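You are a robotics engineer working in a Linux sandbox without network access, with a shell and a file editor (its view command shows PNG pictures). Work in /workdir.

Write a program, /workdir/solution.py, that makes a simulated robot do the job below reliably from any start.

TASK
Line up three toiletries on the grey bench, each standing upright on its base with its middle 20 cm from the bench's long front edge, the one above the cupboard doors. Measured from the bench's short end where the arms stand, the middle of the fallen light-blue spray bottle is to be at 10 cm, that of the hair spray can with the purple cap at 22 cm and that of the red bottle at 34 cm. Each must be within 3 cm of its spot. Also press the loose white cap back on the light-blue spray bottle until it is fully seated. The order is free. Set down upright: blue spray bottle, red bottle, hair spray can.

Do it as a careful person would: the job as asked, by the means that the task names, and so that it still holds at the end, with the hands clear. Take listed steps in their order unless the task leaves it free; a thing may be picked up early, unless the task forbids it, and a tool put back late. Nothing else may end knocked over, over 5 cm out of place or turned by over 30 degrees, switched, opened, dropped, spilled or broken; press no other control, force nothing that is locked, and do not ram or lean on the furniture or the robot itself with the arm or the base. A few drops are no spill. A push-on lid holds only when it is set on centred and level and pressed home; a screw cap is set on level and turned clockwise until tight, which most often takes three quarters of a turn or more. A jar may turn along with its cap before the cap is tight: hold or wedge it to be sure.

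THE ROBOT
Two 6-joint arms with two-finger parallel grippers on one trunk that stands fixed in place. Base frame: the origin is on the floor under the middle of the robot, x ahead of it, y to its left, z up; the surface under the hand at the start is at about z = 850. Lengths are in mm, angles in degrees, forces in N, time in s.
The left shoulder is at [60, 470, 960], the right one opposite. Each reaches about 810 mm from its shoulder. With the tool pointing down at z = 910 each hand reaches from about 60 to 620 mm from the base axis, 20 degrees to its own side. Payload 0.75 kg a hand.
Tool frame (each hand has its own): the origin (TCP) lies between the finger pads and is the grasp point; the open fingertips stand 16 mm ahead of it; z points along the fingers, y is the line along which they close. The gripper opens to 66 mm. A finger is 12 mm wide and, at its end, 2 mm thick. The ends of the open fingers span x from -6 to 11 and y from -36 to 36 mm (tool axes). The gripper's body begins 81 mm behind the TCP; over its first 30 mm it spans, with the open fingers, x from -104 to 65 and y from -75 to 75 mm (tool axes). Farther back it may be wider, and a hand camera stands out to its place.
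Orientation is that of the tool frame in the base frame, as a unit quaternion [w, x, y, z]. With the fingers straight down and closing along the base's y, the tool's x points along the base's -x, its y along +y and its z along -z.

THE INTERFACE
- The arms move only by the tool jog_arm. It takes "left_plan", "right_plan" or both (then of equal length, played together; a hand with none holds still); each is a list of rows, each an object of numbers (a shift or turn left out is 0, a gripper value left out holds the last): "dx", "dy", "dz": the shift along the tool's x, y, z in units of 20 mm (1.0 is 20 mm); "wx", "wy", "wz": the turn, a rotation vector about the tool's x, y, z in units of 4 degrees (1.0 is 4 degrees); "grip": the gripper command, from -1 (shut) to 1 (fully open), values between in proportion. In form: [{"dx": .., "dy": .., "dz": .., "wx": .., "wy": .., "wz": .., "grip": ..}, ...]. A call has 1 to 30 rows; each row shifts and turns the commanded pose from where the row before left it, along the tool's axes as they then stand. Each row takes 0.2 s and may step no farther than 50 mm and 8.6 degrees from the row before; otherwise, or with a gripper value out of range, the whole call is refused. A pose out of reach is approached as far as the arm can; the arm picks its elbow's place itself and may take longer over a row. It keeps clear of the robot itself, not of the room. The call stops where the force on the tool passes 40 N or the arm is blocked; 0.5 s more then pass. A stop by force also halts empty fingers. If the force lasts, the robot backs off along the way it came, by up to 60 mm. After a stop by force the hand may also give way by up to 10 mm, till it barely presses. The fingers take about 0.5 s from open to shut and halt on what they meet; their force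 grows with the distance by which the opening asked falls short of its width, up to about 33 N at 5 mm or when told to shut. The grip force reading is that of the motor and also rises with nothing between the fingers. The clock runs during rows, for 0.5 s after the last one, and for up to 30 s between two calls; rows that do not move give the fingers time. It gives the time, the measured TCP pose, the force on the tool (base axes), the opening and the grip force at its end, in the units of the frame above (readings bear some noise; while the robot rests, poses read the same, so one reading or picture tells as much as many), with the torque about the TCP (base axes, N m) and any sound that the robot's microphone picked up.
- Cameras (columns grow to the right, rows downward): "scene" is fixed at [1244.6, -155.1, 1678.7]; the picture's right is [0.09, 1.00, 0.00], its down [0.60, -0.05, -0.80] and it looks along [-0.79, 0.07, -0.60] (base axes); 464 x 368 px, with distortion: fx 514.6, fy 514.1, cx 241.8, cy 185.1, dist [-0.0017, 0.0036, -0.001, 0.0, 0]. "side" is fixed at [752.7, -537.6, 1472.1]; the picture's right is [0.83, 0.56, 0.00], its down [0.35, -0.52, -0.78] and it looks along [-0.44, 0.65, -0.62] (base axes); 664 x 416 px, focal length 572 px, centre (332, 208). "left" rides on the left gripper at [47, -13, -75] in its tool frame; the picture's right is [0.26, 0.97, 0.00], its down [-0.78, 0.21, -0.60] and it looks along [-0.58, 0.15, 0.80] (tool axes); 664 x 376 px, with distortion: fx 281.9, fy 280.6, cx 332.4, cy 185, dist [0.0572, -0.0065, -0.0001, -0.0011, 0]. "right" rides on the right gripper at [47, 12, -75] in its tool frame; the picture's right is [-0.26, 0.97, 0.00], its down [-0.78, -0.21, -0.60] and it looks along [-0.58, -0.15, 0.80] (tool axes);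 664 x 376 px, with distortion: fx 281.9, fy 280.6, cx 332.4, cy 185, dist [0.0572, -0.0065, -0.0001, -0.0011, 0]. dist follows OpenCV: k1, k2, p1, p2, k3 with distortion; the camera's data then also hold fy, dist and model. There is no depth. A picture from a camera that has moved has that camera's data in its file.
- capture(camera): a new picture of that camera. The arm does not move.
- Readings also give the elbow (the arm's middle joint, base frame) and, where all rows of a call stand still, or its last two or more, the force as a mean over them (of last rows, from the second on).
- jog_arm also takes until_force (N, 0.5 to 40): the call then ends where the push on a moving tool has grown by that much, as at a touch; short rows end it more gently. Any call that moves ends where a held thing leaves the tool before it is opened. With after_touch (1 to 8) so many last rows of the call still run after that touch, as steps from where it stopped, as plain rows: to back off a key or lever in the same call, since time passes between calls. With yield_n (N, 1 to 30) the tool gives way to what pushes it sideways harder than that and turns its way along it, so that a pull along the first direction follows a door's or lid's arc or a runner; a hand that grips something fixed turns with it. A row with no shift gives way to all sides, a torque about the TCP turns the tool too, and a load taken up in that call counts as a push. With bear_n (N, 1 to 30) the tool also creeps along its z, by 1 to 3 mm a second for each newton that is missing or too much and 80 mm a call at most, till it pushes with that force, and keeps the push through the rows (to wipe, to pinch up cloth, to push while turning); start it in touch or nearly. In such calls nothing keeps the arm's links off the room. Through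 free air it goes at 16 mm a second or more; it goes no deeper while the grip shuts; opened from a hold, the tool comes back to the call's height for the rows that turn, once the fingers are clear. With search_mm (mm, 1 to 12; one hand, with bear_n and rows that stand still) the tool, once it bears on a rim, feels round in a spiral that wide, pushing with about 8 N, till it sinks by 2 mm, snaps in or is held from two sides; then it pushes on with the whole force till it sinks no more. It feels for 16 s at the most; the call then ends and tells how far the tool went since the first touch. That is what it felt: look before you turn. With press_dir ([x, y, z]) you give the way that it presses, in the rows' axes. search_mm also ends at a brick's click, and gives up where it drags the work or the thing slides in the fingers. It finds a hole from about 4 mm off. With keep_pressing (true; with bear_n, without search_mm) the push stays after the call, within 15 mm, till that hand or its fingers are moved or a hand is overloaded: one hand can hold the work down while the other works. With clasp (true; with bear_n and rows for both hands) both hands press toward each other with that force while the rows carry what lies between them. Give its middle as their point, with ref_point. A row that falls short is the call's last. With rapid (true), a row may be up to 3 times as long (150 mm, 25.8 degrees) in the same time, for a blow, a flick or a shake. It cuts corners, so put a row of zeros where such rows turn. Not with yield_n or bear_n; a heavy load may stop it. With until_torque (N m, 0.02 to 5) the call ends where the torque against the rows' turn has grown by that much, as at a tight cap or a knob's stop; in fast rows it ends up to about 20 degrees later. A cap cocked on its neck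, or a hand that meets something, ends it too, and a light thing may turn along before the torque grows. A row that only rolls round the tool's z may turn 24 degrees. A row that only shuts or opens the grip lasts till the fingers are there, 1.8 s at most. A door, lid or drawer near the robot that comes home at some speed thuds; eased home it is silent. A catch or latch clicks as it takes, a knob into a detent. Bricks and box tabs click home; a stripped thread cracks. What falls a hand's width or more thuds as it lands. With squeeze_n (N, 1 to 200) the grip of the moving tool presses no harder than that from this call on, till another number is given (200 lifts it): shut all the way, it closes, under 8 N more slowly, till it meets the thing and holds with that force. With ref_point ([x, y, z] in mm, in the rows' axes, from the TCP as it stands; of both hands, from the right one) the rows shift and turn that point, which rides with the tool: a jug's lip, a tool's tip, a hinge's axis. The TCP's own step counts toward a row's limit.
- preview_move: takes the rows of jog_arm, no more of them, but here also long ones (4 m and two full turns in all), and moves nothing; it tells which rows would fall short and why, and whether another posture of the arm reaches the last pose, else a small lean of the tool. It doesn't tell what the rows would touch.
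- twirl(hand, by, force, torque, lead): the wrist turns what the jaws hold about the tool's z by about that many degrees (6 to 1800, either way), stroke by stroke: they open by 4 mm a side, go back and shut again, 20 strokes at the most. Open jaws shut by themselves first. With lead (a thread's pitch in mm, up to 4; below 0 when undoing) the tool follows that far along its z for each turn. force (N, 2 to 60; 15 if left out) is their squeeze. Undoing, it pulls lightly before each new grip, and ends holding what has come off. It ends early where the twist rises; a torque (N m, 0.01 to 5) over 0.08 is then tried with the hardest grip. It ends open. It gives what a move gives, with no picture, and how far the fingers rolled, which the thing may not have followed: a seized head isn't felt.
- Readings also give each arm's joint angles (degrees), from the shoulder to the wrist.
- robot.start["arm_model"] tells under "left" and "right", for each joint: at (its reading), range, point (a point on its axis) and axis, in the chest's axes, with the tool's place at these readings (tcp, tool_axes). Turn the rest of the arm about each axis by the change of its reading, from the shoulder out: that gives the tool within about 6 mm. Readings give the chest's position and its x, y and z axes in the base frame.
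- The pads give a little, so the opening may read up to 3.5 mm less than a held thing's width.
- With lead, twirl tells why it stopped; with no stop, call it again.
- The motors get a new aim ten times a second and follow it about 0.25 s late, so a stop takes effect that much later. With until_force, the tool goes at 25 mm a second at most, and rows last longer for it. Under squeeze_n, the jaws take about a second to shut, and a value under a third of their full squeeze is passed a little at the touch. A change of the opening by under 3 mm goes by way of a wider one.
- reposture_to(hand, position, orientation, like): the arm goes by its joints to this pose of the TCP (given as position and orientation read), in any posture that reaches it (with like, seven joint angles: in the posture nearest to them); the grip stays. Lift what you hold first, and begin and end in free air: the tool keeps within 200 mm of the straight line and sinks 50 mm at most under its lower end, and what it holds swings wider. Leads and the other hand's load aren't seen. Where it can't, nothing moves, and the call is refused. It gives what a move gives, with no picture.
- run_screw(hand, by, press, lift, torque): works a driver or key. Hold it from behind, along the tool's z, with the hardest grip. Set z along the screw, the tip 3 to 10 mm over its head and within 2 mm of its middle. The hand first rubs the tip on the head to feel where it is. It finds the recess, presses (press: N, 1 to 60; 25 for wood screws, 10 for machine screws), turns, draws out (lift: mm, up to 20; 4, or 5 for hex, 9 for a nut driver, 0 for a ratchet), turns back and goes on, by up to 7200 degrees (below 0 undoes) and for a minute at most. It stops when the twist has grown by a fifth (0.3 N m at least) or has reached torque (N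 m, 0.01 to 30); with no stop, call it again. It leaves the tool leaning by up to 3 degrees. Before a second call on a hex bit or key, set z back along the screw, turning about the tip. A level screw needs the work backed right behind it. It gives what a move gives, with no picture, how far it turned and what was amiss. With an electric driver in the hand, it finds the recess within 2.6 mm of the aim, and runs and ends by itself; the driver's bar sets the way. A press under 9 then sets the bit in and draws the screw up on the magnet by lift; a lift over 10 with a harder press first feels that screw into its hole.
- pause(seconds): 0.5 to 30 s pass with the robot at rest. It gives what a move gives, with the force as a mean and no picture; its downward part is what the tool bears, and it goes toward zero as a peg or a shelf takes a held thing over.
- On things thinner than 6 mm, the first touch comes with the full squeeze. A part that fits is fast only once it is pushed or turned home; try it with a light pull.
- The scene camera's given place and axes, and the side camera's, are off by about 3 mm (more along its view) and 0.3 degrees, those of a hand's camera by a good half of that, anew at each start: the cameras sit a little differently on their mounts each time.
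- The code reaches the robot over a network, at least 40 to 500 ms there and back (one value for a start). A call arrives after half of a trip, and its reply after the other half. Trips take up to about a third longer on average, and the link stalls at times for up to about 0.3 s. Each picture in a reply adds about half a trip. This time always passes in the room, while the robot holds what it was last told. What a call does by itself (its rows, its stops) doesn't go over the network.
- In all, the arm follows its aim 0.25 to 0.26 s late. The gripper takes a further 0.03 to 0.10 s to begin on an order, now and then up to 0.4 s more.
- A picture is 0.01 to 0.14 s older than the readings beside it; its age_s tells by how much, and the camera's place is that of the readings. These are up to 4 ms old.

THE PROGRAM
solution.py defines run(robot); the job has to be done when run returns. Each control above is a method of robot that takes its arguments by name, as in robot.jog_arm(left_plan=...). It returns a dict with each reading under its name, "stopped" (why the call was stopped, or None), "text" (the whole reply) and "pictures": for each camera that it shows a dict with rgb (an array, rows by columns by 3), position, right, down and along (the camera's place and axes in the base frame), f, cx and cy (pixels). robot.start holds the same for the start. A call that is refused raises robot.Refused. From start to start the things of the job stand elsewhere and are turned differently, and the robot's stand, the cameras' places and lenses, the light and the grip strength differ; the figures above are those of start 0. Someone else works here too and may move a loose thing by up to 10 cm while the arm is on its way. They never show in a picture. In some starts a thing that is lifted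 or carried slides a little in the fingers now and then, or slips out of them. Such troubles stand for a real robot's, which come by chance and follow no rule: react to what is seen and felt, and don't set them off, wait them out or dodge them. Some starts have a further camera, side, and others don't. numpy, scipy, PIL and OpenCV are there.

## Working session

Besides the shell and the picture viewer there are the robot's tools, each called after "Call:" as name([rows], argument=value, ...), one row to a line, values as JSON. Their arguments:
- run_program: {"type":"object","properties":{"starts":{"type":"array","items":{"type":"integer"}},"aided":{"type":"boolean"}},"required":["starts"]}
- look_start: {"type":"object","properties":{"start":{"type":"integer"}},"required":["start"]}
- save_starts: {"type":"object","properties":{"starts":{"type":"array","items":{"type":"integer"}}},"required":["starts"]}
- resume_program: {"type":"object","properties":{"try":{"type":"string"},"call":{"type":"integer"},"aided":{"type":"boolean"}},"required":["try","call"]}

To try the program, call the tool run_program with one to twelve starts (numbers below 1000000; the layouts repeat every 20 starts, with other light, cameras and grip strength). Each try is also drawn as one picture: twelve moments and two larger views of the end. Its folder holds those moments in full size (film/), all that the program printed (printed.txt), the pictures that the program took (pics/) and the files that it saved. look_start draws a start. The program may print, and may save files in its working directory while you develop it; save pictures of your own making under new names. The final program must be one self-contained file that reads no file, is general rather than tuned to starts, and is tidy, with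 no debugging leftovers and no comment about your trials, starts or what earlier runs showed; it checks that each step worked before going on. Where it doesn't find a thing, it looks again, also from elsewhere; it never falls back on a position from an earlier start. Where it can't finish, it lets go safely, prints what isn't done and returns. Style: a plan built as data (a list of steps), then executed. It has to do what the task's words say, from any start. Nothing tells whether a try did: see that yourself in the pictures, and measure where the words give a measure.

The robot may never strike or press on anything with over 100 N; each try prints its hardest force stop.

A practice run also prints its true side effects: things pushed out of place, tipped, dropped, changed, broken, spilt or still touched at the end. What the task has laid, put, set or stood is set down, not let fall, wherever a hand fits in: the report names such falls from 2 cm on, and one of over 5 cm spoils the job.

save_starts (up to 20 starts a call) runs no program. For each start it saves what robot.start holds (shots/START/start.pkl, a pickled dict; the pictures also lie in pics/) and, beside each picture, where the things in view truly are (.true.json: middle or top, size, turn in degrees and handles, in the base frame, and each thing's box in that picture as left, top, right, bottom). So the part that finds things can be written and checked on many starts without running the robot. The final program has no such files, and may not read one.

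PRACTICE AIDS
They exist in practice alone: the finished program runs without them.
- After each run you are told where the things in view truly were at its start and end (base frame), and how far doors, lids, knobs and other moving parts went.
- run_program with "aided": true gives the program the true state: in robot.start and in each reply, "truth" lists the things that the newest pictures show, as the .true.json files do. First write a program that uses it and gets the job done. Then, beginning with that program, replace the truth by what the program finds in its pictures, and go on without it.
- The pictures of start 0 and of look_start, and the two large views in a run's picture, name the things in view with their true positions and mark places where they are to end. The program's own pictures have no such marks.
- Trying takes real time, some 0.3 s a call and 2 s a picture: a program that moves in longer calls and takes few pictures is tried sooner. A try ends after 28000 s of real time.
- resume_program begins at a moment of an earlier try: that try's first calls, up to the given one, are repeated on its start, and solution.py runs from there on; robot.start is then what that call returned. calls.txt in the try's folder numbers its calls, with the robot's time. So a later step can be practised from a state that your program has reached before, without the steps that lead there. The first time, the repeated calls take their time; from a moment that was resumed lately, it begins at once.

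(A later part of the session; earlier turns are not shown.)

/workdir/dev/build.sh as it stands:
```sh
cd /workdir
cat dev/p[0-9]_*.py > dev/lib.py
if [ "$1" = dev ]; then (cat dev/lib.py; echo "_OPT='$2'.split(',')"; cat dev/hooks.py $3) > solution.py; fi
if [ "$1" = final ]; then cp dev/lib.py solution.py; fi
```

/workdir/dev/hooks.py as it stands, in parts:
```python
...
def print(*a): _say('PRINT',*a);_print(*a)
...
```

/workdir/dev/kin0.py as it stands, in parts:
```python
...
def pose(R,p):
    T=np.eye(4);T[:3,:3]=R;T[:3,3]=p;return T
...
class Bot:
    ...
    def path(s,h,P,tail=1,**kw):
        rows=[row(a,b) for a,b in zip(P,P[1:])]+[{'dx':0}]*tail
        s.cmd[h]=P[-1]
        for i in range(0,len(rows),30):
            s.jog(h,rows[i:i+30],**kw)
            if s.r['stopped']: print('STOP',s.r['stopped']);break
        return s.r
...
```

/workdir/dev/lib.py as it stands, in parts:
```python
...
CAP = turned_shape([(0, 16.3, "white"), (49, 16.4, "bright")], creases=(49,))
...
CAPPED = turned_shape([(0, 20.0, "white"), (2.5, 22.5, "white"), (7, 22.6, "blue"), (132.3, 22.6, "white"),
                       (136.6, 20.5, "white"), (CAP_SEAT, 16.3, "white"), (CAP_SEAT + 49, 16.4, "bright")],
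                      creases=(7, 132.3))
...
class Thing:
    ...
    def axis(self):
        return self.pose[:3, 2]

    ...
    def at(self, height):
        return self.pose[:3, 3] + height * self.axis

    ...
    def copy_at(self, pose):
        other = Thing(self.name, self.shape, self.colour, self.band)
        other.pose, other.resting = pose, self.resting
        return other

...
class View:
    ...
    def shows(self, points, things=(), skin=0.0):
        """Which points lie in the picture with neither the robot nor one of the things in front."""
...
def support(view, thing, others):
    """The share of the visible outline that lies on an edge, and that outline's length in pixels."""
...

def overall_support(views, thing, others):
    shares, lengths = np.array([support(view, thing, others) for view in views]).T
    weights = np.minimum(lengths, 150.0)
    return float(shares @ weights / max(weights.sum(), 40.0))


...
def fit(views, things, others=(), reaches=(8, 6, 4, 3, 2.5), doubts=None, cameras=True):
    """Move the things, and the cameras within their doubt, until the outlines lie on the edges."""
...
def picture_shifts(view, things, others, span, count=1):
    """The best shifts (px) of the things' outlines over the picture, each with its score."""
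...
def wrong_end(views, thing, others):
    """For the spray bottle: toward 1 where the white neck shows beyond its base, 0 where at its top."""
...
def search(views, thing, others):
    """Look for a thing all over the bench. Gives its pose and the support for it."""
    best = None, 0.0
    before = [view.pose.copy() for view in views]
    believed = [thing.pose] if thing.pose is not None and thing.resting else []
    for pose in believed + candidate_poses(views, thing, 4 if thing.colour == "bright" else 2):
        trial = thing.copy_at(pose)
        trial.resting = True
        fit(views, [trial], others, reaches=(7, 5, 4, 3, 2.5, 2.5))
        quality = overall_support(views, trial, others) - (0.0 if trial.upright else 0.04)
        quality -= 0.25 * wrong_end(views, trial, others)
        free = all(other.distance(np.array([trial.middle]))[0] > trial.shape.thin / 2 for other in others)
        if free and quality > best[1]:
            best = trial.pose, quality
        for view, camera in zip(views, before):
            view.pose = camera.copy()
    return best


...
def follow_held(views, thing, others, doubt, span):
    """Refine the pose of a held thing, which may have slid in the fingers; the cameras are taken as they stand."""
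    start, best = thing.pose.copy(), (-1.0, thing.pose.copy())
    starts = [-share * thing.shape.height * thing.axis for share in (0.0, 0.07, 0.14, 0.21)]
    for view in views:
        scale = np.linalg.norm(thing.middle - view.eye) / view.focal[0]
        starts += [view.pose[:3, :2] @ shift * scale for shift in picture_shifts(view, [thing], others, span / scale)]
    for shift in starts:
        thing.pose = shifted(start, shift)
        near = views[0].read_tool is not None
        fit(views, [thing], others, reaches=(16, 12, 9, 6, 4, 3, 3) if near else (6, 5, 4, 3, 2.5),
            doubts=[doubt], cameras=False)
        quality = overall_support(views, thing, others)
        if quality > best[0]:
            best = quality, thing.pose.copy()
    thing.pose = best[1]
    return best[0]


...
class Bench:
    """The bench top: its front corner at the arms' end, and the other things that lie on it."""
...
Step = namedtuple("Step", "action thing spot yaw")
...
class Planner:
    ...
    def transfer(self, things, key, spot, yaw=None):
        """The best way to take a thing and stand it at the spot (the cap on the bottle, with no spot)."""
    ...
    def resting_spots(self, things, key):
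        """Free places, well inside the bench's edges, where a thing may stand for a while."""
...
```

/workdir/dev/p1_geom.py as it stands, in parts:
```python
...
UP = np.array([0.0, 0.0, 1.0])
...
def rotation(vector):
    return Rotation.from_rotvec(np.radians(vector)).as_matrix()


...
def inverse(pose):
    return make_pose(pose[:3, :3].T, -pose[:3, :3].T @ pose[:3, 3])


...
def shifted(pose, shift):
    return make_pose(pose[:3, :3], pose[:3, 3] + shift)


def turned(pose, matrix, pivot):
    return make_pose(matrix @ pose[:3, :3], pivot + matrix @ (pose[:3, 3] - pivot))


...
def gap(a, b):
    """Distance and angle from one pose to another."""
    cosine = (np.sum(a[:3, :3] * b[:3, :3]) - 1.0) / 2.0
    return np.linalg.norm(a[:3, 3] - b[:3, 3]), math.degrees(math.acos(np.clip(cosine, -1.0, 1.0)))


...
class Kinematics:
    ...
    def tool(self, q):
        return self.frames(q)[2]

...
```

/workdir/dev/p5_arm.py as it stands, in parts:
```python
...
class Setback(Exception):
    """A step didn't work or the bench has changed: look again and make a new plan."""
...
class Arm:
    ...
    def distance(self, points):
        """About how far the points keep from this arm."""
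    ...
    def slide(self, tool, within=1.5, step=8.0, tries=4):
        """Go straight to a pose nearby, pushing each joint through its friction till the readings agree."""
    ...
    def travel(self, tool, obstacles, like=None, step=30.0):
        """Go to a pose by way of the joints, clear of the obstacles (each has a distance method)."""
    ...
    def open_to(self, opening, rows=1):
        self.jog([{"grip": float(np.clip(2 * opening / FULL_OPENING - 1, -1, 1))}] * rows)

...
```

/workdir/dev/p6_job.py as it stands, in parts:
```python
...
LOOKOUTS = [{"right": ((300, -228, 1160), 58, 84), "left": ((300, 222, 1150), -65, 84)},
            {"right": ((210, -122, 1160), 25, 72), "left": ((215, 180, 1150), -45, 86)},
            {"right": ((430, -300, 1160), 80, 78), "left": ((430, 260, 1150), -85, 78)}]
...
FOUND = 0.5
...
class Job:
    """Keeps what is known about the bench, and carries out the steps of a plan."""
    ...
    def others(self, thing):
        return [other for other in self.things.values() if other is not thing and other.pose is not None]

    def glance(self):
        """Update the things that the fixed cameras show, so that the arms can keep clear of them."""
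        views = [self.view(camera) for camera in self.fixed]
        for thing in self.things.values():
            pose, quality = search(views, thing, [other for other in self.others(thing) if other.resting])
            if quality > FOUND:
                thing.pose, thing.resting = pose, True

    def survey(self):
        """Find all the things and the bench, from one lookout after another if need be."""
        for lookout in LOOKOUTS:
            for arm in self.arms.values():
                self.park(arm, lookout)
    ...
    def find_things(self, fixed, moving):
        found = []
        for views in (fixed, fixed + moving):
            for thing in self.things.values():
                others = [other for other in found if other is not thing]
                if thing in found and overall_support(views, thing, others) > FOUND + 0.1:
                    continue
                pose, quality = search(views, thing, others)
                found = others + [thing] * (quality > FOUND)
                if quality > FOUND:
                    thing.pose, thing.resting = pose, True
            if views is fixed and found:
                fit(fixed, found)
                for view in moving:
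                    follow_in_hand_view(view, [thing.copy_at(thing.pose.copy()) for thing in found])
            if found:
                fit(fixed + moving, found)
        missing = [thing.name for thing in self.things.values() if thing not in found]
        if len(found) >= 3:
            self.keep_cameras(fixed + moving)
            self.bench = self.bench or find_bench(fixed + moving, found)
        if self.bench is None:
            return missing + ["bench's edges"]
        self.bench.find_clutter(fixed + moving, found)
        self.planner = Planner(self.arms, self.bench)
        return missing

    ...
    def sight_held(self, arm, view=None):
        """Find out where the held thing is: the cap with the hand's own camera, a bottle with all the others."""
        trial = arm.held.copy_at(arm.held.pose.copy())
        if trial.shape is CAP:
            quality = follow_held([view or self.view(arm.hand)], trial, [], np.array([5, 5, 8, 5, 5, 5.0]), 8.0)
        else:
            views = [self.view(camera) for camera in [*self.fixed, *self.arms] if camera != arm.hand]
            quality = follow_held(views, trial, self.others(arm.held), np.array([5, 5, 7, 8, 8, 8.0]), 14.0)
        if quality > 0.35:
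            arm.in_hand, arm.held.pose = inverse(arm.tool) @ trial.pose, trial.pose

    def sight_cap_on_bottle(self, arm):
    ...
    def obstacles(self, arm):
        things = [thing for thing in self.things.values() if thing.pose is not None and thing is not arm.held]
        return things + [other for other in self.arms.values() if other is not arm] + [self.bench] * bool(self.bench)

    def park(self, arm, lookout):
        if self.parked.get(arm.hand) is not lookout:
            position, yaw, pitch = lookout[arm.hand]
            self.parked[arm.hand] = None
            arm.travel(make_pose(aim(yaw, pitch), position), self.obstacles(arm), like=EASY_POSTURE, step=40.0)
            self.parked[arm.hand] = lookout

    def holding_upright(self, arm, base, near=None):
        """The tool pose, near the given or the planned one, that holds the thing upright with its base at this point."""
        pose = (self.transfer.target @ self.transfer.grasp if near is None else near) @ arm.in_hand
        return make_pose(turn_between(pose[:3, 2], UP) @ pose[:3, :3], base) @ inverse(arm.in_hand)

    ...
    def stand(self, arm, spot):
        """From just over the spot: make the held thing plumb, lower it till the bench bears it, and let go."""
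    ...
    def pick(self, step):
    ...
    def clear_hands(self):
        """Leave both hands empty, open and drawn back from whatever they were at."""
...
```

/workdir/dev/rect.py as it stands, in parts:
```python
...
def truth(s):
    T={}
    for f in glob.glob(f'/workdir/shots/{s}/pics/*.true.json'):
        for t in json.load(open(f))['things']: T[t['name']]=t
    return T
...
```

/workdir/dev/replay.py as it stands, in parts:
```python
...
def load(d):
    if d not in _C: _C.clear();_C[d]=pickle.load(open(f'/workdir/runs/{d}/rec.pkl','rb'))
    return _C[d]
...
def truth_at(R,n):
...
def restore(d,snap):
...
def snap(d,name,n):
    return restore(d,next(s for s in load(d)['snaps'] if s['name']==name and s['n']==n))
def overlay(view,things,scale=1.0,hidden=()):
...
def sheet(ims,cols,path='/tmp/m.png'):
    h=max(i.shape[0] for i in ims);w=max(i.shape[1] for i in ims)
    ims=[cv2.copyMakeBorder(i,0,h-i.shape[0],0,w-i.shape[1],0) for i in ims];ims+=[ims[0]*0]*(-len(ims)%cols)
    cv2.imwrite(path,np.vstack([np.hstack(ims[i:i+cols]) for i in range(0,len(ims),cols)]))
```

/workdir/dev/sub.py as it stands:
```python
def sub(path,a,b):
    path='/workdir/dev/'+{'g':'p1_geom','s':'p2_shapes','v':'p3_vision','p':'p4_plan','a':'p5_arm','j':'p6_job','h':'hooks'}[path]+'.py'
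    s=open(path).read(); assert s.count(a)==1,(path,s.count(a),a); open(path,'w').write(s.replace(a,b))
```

View /tmp/m.png

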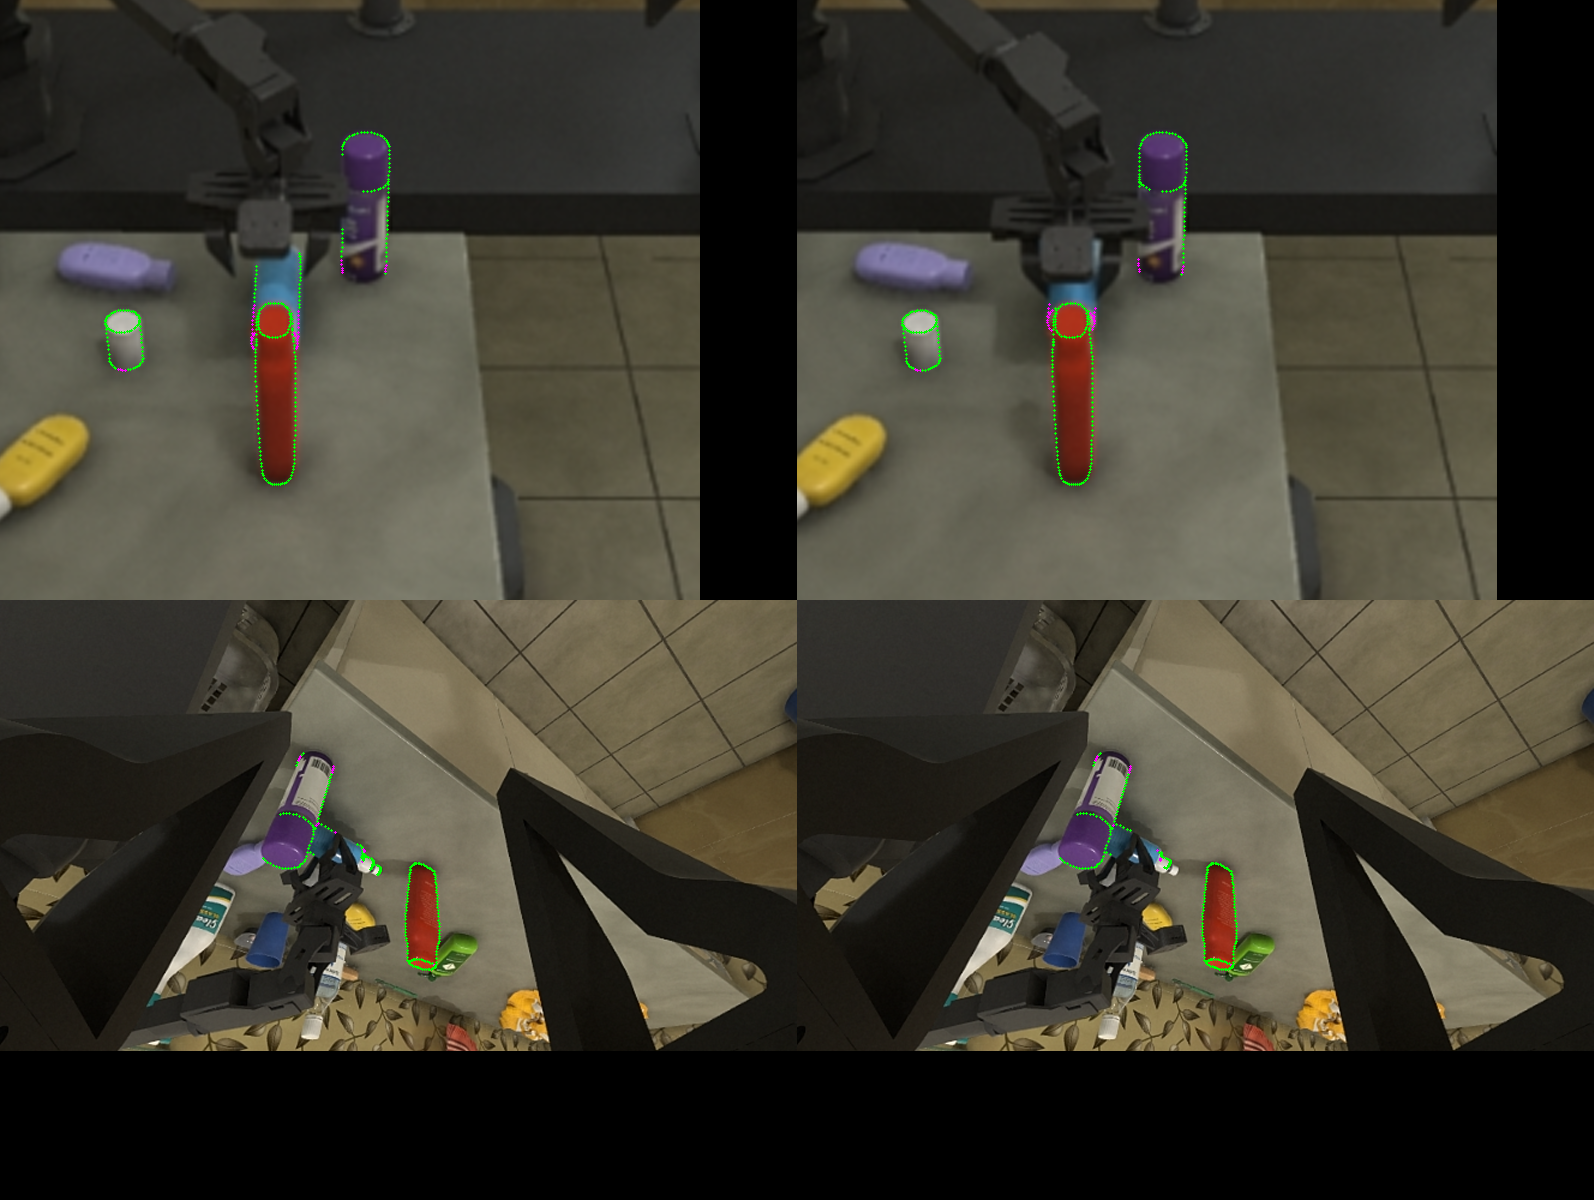

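```bash
cd /workdir && export OMP_NUM_THREADS=1; cat > dev/t_held.py <<'E'
import sys,glob;sys.path.insert(0,'/workdir/dev')
from replay import *
from multiprocessing import Pool
def one(d):
    R=load(d);out=[]
    for s in R['snaps']:
        if s['name']!='sight_held': continue
        for noside in ([0,1] if 'side' in R['start']['pictures'] else [1]):
            job,(arm,*_)=restore(d,s)
            if arm.held.shape is CAP: continue
            key=s['held'][arm.hand]
            cams=[c for c in [*job.fixed,*job.arms] if c!=arm.hand and not(noside and c=='side')]
            try: views=[job.view(c) for c in cams]
            except KeyError: continue
            T=truth_at(R,s['n']+len(job.fixed)+1)[key]
            th=arm.held.copy_at(arm.held.pose.copy());others=job.others(arm.held);start=th.pose.copy()
            starts=[-sh*th.shape.height*th.axis for sh in (0,.07,.14,.21)]
            for view in views:
                scale=np.linalg.norm(th.middle-view.eye)/view.focal[0]
                starts+=[view.pose[:3,:2]@sh*scale for sh in picture_shifts(view,[th],others,14/scale)]
            C=[]
            e0=th.at(T['h'])-T['c'];m0=th.middle
            for sh in starts:
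                th.pose=shifted(start,sh)
                fit(views,[th],others,reaches=(6,5,4,3,2.5),doubts=[np.array([5,5,7,8,8,8.])],cameras=False)
                C.append((th.at(T['h'])-T['c'],np.linalg.norm(th.middle-m0),np.array([support(v,th,others) for v in views])))
            out.append((d,s['n'],key,noside,e0,C))
    return out
if __name__=='__main__':
    ds=sorted(p.split('/')[-1] for a in sys.argv[1:] for p in glob.glob(f'/workdir/runs/{a}*'))
    with Pool(2) as P: res=sum(P.map(one,ds,1),[])
    pickle.dump(res,open('/tmp/held.pkl','wb'))
E
time python dev/t_held.py 007 009 011; cat > /tmp/ev.py <<'E'
import pickle,numpy as np
res=pickle.load(open('/tmp/held.pkl','rb'))
def share(S): w=np.minimum(S[:,1],150);return S[:,0]@w/max(w.sum(),40)
def ev(S,b,cap=150): w=np.minimum(S[:,1],cap);return (S[:,0]-b)@w
rules={'share':lambda c:share(c[2])}
for b in(.2,.3,.4,.5):
  for cap in (150,400):
    for k in(0,.3,.6): rules[f'ev{b} {cap} k{k}']=lambda c,b=b,k=k,cap=cap:ev(c[2],b,cap)-k*c[1]
for name,f in rules.items():
    o=name
    for ns in(0,1):
        E=[]
        for d,n,key,noside,e0,C in res:
            if noside!=ns: continue
            c=max(C,key=f);E.append(np.linalg.norm(c[0] if share(c[2])>.35 else e0))
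        E=np.array(E);o+='  | n%d med%.1f >8:%d >12:%d max%.0f'%(len(E),np.median(E),(E>8).sum(),(E>12).sum(),E.max())
    print(o)
E
python /tmp/ev.py
```

```text
share  | n132 med3.1 >8:0 >12:0 max7  | n225 med3.0 >8:5 >12:3 max41
ev0.2 150 k0  | n132 med3.1 >8:0 >12:0 max7  | n225 med3.0 >8:2 >12:1 max19
ev0.2 150 k0.3  | n132 med3.1 >8:0 >12:0 max7  | n225 med3.0 >8:2 >12:1 max19
ev0.2 150 k0.6  | n132 med3.1 >8:0 >12:0 max7  | n225 med3.0 >8:2 >12:1 max19
ev0.2 400 k0  | n132 med3.0 >8:0 >12:0 max7  | n225 med3.0 >8:2 >12:1 max19
ev0.2 400 k0.3  | n132 med3.0 >8:0 >12:0 max7  | n225 med3.0 >8:2 >12:1 max19
ev0.2 400 k0.6  | n132 med3.0 >8:0 >12:0 max7  | n225 med3.0 >8:2 >12:1 max19
ev0.3 150 k0  | n132 med3.1 >8:0 >12:0 max7  | n225 med3.0 >8:2 >12:1 max19
ev0.3 150 k0.3  | n132 med3.1 >8:0 >12:0 max7  | n225 med3.0 >8:2 >12:1 max19
ev0.3 150 k0.6  | n132 med3.1 >8:0 >12:0 max7  | n225 med3.0 >8:2 >12:1 max19
ev0.3 400 k0  | n132 med3.0 >8:0 >12:0 max7  | n225 med3.0 >8:2 >12:1 max19
ev0.3 400 k0.3  | n132 med3.0 >8:0 >12:0 max7  | n225 med3.0 >8:2 >12:1 max19
ev0.3 400 k0.6  | n132 med3.0 >8:0 >12:0 max7  | n225 med3.0 >8:2 >12:1 max19
ev0.4 150 k0  | n132 med3.1 >8:0 >12:0 max7  | n225 med3.0 >8:2 >12:1 max19
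ev0.4 150 k0.3  | n132 med3.1 >8:0 >12:0 max7  | n225 med3.0 >8:2 >12:1 max19
ev0.4 150 k0.6  | n132 med3.1 >8:0 >12:0 max7  | n225 med3.0 >8:2 >12:1 max19
ev0.4 400 k0  | n132 med3.0 >8:0 >12:0 max7  | n225 med3.0 >8:2 >12:1 max19
ev0.4 400 k0.3  | n132 med3.0 >8:0 >12:0 max7  | n225 med3.0 >8:2 >12:1 max19
ev0.4 400 k0.6  | n132 med3.0 >8:0 >12:0 max7  | n225 med3.0 >8:2 >12:1 max19
ev0.5 150 k0  | n132 med3.1 >8:0 >12:0 max7  | n225 med3.0 >8:2 >12:1 max19
ev0.5 150 k0.3  | n132 med3.1 >8:0 >12:0 max7  | n225 med3.0 >8:2 >12:1 max19
ev0.5 150 k0.6  | n132 med3.1 >8:0 >12:0 max7  | n225 med3.0 >8:2 >12:1 max19
ev0.5 400 k0  | n132 med3.0 >8:0 >12:0 max7  | n225 med3.0 >8:2 >12:1 max19
ev0.5 400 k0.3  | n132 med3.0 >8:0 >12:0 max7  | n225 med3.0 >8:2 >12:1 max19
ev0.5 400 k0.6  | n132 med3.0 >8:0 >12:0 max7  | n225 med3.0 >8:2 >12:1 max19
real	1m11.536s
user	2m20.208s
sys	0m0.434s
```

```bash
cd /workdir/dev && export OMP_NUM_THREADS=1; python - <<'E'
from sub import sub
sub('v','''def overall_support(views, thing, others):
    shares, lengths = np.array([support(view, thing, others) for view in views]).T
    weights = np.minimum(lengths, 150.0)
    return float(shares @ weights / max(weights.sum(), 40.0))
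''','''class Match(namedtuple("Match", "pose share length")):
    """How well a pose agrees with some views: the share of its outline on edges, and how much of it shows."""

    @property
    def evidence(self):
        """Above zero where the pictures speak for the pose, below where against it, zero where they hide it."""
        return (self.share - 0.4) * self.length


def match(views, thing, others):
    shares, lengths = np.array([support(view, thing, others) for view in views]).T
    lengths = np.minimum(lengths, 150.0)
    return Match(thing.pose.copy(), shares @ lengths / max(lengths.sum(), 40.0), lengths.sum())
''')
sub('v','''    """Look for a thing all over the bench. Gives its pose and the support for it."""
    best = None, 0.0
''','''    """Look for a thing all over the bench. Gives the best match."""
    best = Match(None, 0.0, 1e3)
''')
sub('v','''        quality = overall_support(views, trial, others) - (0.0 if trial.upright else 0.04)
        quality -= 0.25 * wrong_end(views, trial, others)
        free = all(other.distance(np.array([trial.middle]))[0] > trial.shape.thin / 2 for other in others)
        if free and quality > best[1]:
            best = trial.pose, quality
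''','''        found = match(views, trial, others)
        found = found._replace(share=found.share - 0.04 * (not trial.upright) - 0.25 * wrong_end(views, trial, others))
        free = all(other.distance(np.array([trial.middle]))[0] > trial.shape.thin / 2 for other in others)
        if free and found.evidence > best.evidence:
            best = found
''')
sub('v','''    start, best = thing.pose.copy(), (-1.0, thing.pose.copy())
''','''    start, found = thing.pose.copy(), []
''')
sub('v','''        quality = overall_support(views, thing, others)
        if quality > best[0]:
            best = quality, thing.pose.copy()
    thing.pose = best[1]
    return best[0]
''','''        found.append(match(views, thing, others))
    return max(found, key=lambda one: one.evidence - 0.3 * gap(one.pose, start)[0])
''')
sub('v','''"""Refine the pose of a held thing, which may have slid in the fingers; the cameras are taken as they stand."""''','''"""The best match for a held thing, which may have slid in the fingers; the cameras stay as they are."""''')
sub('j','''            pose, quality = search(views, thing, [other for other in self.others(thing) if other.resting])
            if quality > FOUND:
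                thing.pose, thing.resting = pose, True
''','''            self.find_again(views, thing)
''')
sub('j','''    def glance(self):
        """Update the things that the fixed cameras show, so that the arms can keep clear of them."""
        views = [self.view(camera) for camera in self.fixed]
''','''    def steady_views(self):
        """Pictures of the cameras whose places are well known: the fixed ones and those of parked hands."""
        return [self.view(camera) for camera in self.fixed + [hand for hand in self.arms if self.parked.get(hand)]]

    def find_again(self, views, thing):
        """Search for a thing that doesn't show where it was. Tells whether it was found elsewhere."""
        others = [other for other in self.others(thing) if other.resting]
        known = thing.pose is not None and thing.resting
        here = match(views, thing, others) if known else Match(None, 0.0, 0.0)
        if here.share > FOUND + 0.1:
            return False
        found = search(views, thing, others)
        if found.share < FOUND or found.evidence < here.evidence + 30.0 * known:
            return False
        moved = not known or np.linalg.norm(thing.copy_at(found.pose).middle - thing.middle) > 10.0
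        thing.pose, thing.resting = found.pose, True
        return moved

    def glance(self):
        """Update the things' places without moving, so that the arms can keep clear of them."""
        views = self.steady_views()
''')
sub('j','''                if thing in found and overall_support(views, thing, others) > FOUND + 0.1:
                    continue
                pose, quality = search(views, thing, others)
                found = others + [thing] * (quality > FOUND)
                if quality > FOUND:
                    thing.pose, thing.resting = pose, True
''','''                if thing in found and match(views, thing, others).share > FOUND + 0.1:
                    continue
                best, found = search(views, thing, others), others
                if best.share > FOUND:
                    thing.pose, thing.resting = best.pose, True
                    found.append(thing)
''')
sub('j','''        views = [self.view(camera) for camera in self.fixed]
        for thing in self.things.values():
            others = self.others(thing)
            here = overall_support(views, thing, others)
            if thing.resting and here < FOUND + 0.1:
                pose, quality = search(views, thing, others)
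                if quality > max(FOUND, here + 0.1) and np.linalg.norm(thing.copy_at(pose).middle - thing.middle) > 10:
                    thing.pose = pose
                    raise Setback(f"the {thing.name} has been moved")
''','''        views = self.steady_views()
        for thing in self.things.values():
            if thing.resting and self.find_again(views, thing):
                raise Setback(f"the {thing.name} has been moved")
''')
sub('j','''            quality = follow_held([view or''','''            best = follow_held([view or''')
sub('j','''            views = [self.view(camera) for camera in [*self.fixed, *self.arms] if camera != arm.hand]
            quality = follow_held(views, trial, self.others(arm.held), np.array([5, 5, 7, 8, 8, 8.0]), 14.0)
        if quality > 0.35:
            arm.in_hand, arm.held.pose = inverse(arm.tool) @ trial.pose, trial.pose
''','''            best = follow_held(self.steady_views(), trial, self.others(arm.held), np.array([5, 5, 7, 8, 8, 8.0]), 14.0)
        if best.share > 0.35:
            arm.in_hand, arm.held.pose = inverse(arm.tool) @ best.pose, best.pose
''')
E
bash build.sh; grep -n overall_support p*.py; cat > t_find.py <<'E'
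import sys,glob;sys.path.insert(0,'/workdir/dev')
from replay import *
from multiprocessing import Pool
def one(d):
    R=load(d);out=[];Q=[]
    for s in R['snaps']:
        if s['name'] not in('check_undisturbed','glance','find_things'): continue
        for noside in ([0,1] if 'side' in R['start']['pictures'] else [1]):
            job,_=restore(d,s)
            if noside: job.fixed=['scene']
            job.bench=Bench((270,80),0);job.bench.find_clutter=lambda *a:None
            n=s['n']+(0 if s['name']=='find_things' else len(R['start']['pictures'])-2)
            T=truth_at(R,n);msg=''
            before={k:None if t.pose is None or k not in T else np.linalg.norm(t.at(T[k]['h'])-T[k]['c']) for k,t in job.things.items()}
            try:
                if s['name']=='find_things':
                    V=[job.view(c) for c in job.fixed],[job.view(h) for h in job.arms]
                    msg=','.join(job.find_things(*V))
                    Q+=[(k+('C' if t.shape is CAPPED else '' if t.upright else 'L'),noside,match(V[0]+V[1],t,job.others(t)).share) for k,t in job.things.items() if t.pose is not None]
                else: getattr(job,s['name'])()
            except Setback as e: msg=str(e)
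            bad=[]
            for k,t in job.things.items():
                if not t.resting or k not in T: continue
                e=999 if t.pose is None else np.linalg.norm(t.at(T[k]['h'])-T[k]['c'])
                flip=t.pose is not None and T[k]['axis'] is not None and t.axis@T[k]['axis']<.9
                if e>(15 if s['n']==0 or s['name']=='glance' else 8) or flip: bad.append('%s %.0f%s (was %s)'%(k,e,' FLIP'*bool(flip),before[k] and round(before[k])))
            if bad or msg: out.append(f"{d[4:]} {s['name']} {s['n']} ns{noside} {msg} {bad} "+(str({k:round(v) for k,v in before.items() if v and v>8}) if msg else ''))
    return out,Q
if __name__=='__main__':
    ds=sorted(p.split('/')[-1] for a in sys.argv[1:] for p in glob.glob(f'/workdir/runs/{a}*'))
    with Pool(2) as P: res=P.map(one,ds,1)
    for o,_ in res:
        for l in o: print(l)
    Q=sum((q for _,q in res),[])
    for k in sorted({(a,b) for a,b,_ in Q}):
        v=[q for a,b,q in Q if (a,b)==k];print(k,len(v),np.percentile(v,[0,5,50])*100)
E
time python t_find.py 007 009 011
```

```text
start10 glance 0 ns1  ['can 999 (was None)'] 
start11 glance 0 ns1  ['cap 999 (was None)'] 
start16 glance 0 ns1  ['can 999 (was None)'] 
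start19 glance 0 ns0  ['spray 20 (was None)'] 
start7 check_undisturbed 41 ns0 the blue spray bottle has been moved [] {'spray': 82}
start7 check_undisturbed 41 ns1  ['spray 82 (was 82)'] 
start0 glance 0 ns0  ['can 16 (was None)'] 
start1 glance 0 ns0  ['spray 21 (was None)'] 
start10 glance 0 ns1  ['can 999 (was None)'] 
start3 glance 0 ns1  ['can 999 (was None)'] 
start41 glance 59 ns1  ['spray 62 FLIP (was 62)'] 
start41 glance 68 ns1  ['spray 62 FLIP (was 62)'] 
start41 glance 77 ns1  ['spray 62 FLIP (was 62)'] 
start41 glance 104 ns1  ['spray 23 (was 23)'] 
start41 glance 128 ns1  ['spray 39 (was 39)'] 
start42 check_undisturbed 115 ns1 the blue spray bottle has been moved ['spray 15 (was 71)'] {'spray': 71}
start42 glance 118 ns1  ['spray 15 (was 15)'] 
start43 glance 0 ns1  ['spray 999 (was None)'] 
start44 find_things 35 ns1  ['spray 22 FLIP (was 3)'] 
start44 check_undisturbed 36 ns1  ['spray 22 FLIP (was 22)'] 
('can', 0) 116 [69.2 70.8 75.9]
('can', 1) 191 [66.4 71.  78.4]
('cap', 0) 83 [86.5 88.2 91.6]
('cap', 1) 143 [82.  86.7 91.8]
('red', 0) 116 [72.8 77.6 85.2]
('red', 1) 191 [65.7 80.  87.3]
('spray', 0) 25 [63.2 68.2 72.7]
('spray', 1) 46 [62.1 65.9 74.7]
('sprayC', 0) 33 [66.9 70.8 75.4]
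('sprayC', 1) 48 [66.7 70.4 76.8]
('sprayL', 0) 58 [76.3 77.8 82.1]
('sprayL', 1) 97 [74.4 77.9 83.6]
real	8m45.227s
user	17m6.803s
sys	0m1.117s
```

```bash
cd /workdir; export OMP_NUM_THREADS=1; grep -n -E "^>|PRINT|find_things|check_undist|glance" runs/011_start44/log.txt | cut -c1-230 | sed -n 1,24p; python - <<'E'
import sys;sys.path.insert(0,'dev')
from replay import *
d='011_start44'
job,_=snap(d,'find_things',35)
V=[job.view(c) for c in job.fixed],[job.view(h) for h in job.arms]
t=job.things['spray'];o=job.others(t)
print('believed',t.middle,t.axis,match(V[0],t,o)[1:],wrong_end(V[0],t,o),match(V[0]+V[1],t,o)[1:])
ims=[overlay(V[0][0],list(job.things.values()),3)[350:950,400:1100]]
job.bench=Bench((270,130),0);job.find_things(*V)
print('after',t.middle,t.axis,match(V[0],t,o)[1:],wrong_end(V[0],t,o),match(V[0]+V[1],t,o)[1:],wrong_end(V[0]+V[1],t,o))
ims+=[overlay(V[0][0],list(job.things.values()),3)[350:950,400:1100]]+[overlay(v,list(job.things.values()),1.05) for v in V[1]]
sheet(ims,2)
E
```

```text
1:> clear_hands call 0
2:  glance 0 | red [1.3 2.7 -0.5] yaw25 | can [9.9 3.2 0. ] | spray [10.8 5.4 0.6] ax[57. -0. -0.]/[57. 0. 0.] t90 | cap [8.1 5. 0.5] 
5:  find_things 6 | red [2.1 1.8 -0.7] yaw1 | can [2.2 1. 0.2] | spray [2.6 1.3 0.8] ax[57. 0. -0.]/[57. 0. 0.] t90 | cap [3.2 1.5 0.2] 
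7:> pick ('red', array([615.3, -60.4, 850. ]), None) call 6
9:  check_undisturbed 7 
20:> set_down ('red', array([615.3, -60.4, 850. ]), None) call 21
27:> check_stands ('red', array([615.3, -60.4, 850. ]), None) call 31
29:  find_things 35 | red [3.2 0.5 -0.6] yaw4 | can [3.1 1.2 0.5] | spray [-21.6 1.3 0.8] ax[-57. 0. 0.]/[57. 0. 0.] t90 | cap [3.5 1.5 0.1] 
31:> pick ('can', array([414.8, 58.8, 850. ]), None) call 35
33:  check_undisturbed 36 
44:> set_down ('can', array([414.8, 58.8, 850. ]), None) call 52
51:> check_stands ('can', array([414.8, 58.8, 850. ]), None) call 64
53:  find_things 68 | red [3.1 0.5 -0.6] yaw4 | can [3.2 0.8 0.6] | spray [3.2 1.3 0.7] ax[57. 0. -0.]/[57. 0. 0.] t90 | cap [3.4 1.4 0.1] 
55:> pick ('spray', array([375.3, -61.4, 850. ]), None) call 68
57:  check_undisturbed 69 
68:> set_down ('spray', array([375.3, -61.4, 850. ]), None) call 80
75:> check_stands ('spray', array([375.3, -61.4, 850. ]), None) call 91
77:  find_things 96 | red [3.4 0.4 -0.4] yaw3 | can [3.2 1. 0.6] | spray [3.1 0.9 -0.3] | cap [3.4 1.1 -0. ] 
79:> pick ('can', array([495.3, -60.9, 850. ]), None) call 96
81:  check_undisturbed 97 
92:PRINT Setback: the hair spray can has slid in the fingers
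93:> clear_hands call 110
94:> put_back call 110
100:  glance 118 | red [3.1 0.3 -0.5] yaw4 | can [1.9 0.5 0.1] | spray [7.5 1.3 0.1] | cap [3.5 1.3 -0.1] 
believed [433.1 -68.7 872.8] [ 1.  0. -0.] (np.float64(0.7382339783244997), np.float64(150.0)) 0.5400384664535522 (np.float64(0.8070890288938125), np.float64(450.0))
after [389.9 -68.7 872.8] [-1.  0.  0.] (np.float64(0.7670705767871318), np.float64(150.0)) 0.5 (np.float64(0.7819981059642672), np.float64(450.0)) 1.0
```

View /tmp/m.png

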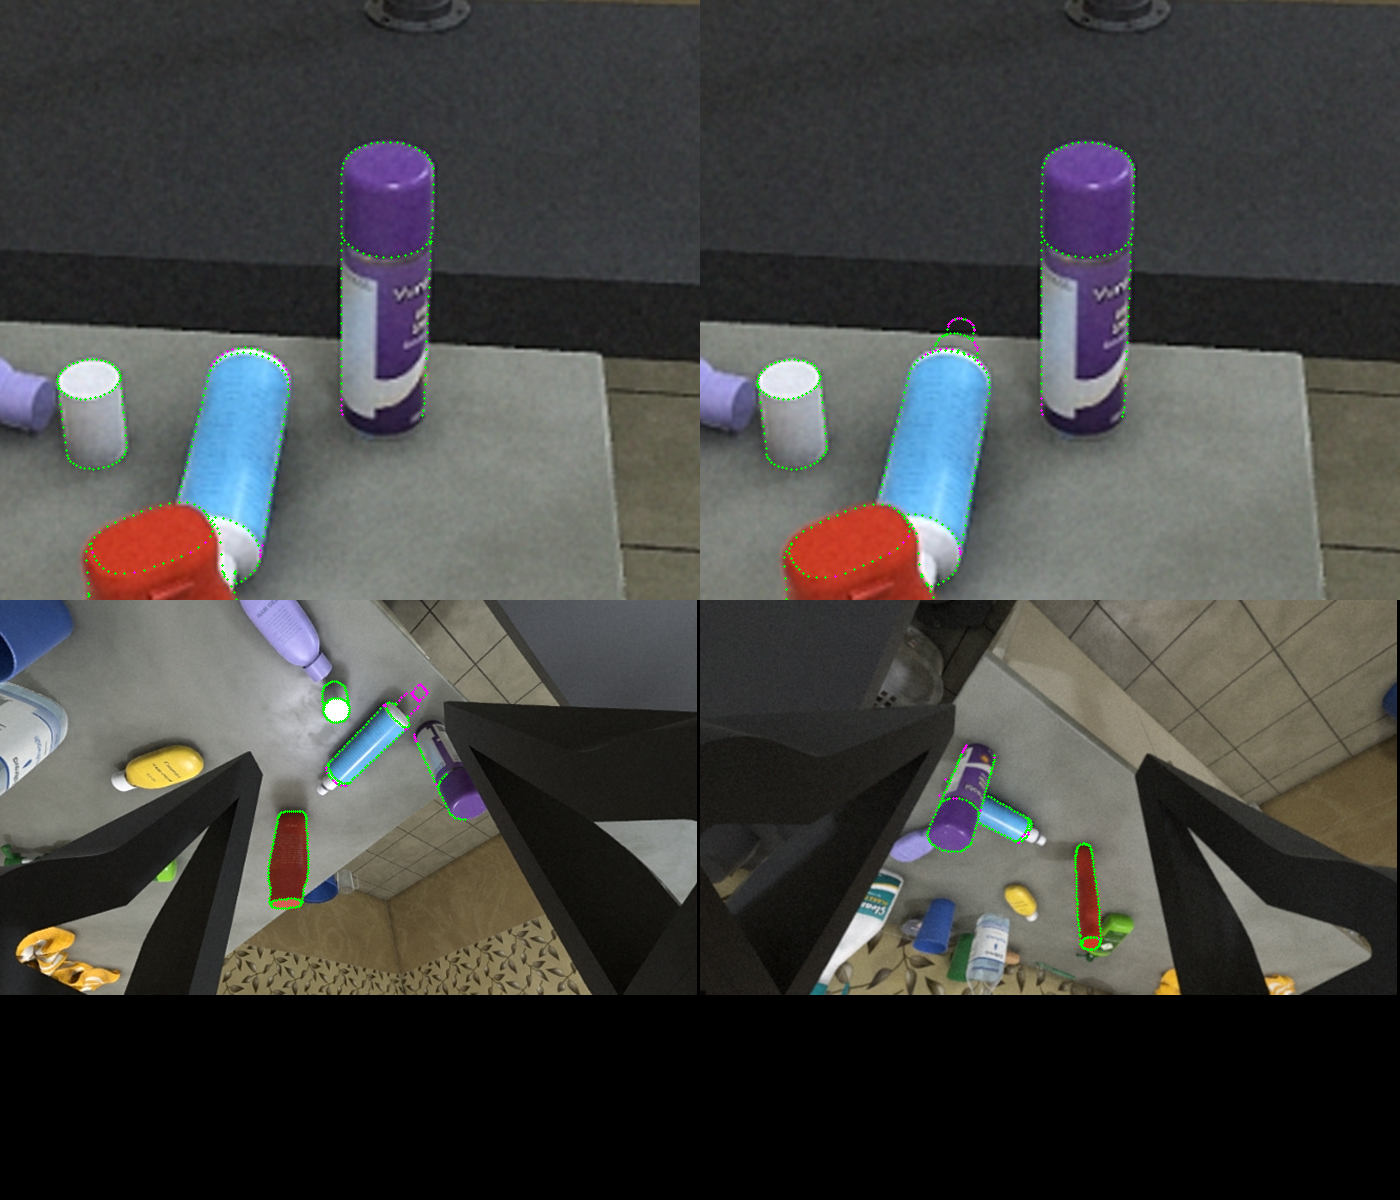

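```bash
cd /workdir/dev && python - <<'E'
from sub import sub
sub('j','''if thing in found and match(views, thing, others).share > FOUND + 0.1:''','''if thing in found and thing.upright and match(views, thing, others).share > FOUND + 0.1:''')
E
cat > x_dropcap.py <<'E'

def _run(robot):
    job=Job(robot);job.clear_hands();job.survey()
    rng=np.random.default_rng(int(abs(job.things['red'].pose[0,3])*100))
    for spot in job.planner.resting_spots(job.things,'cap'):
        if job.planner.transfer(job.things,'cap',spot): break
    job.pick(Step('pick','cap',spot,None));arm=job.arm
    arm.travel(job.holding_upright(arm,spot+rng.uniform(60,190)*UP),job.obstacles(arm),like=job.transfer.end_posture)
    ax=arm.tool[:3,1]
    arm.slide(turned(arm.tool,rotation(ax*rng.uniform(5,20)),arm.tool[:3,3]),within=8)
    arm.held=None;arm.open_to(66,rows=8)
    job.things['cap'].pose=None
    for lookout in LOOKOUTS:
        for a in job.arms.values(): job.park(a,lookout)
        job.find_things([job.view(c) for c in job.fixed],[job.view(h) for h in job.arms])
    print(robot.truth['cap'])
E
cd .. && bash dev/build.sh dev none dev/x_dropcap.py && python -c "import solution"
```

```text
(no output)
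```

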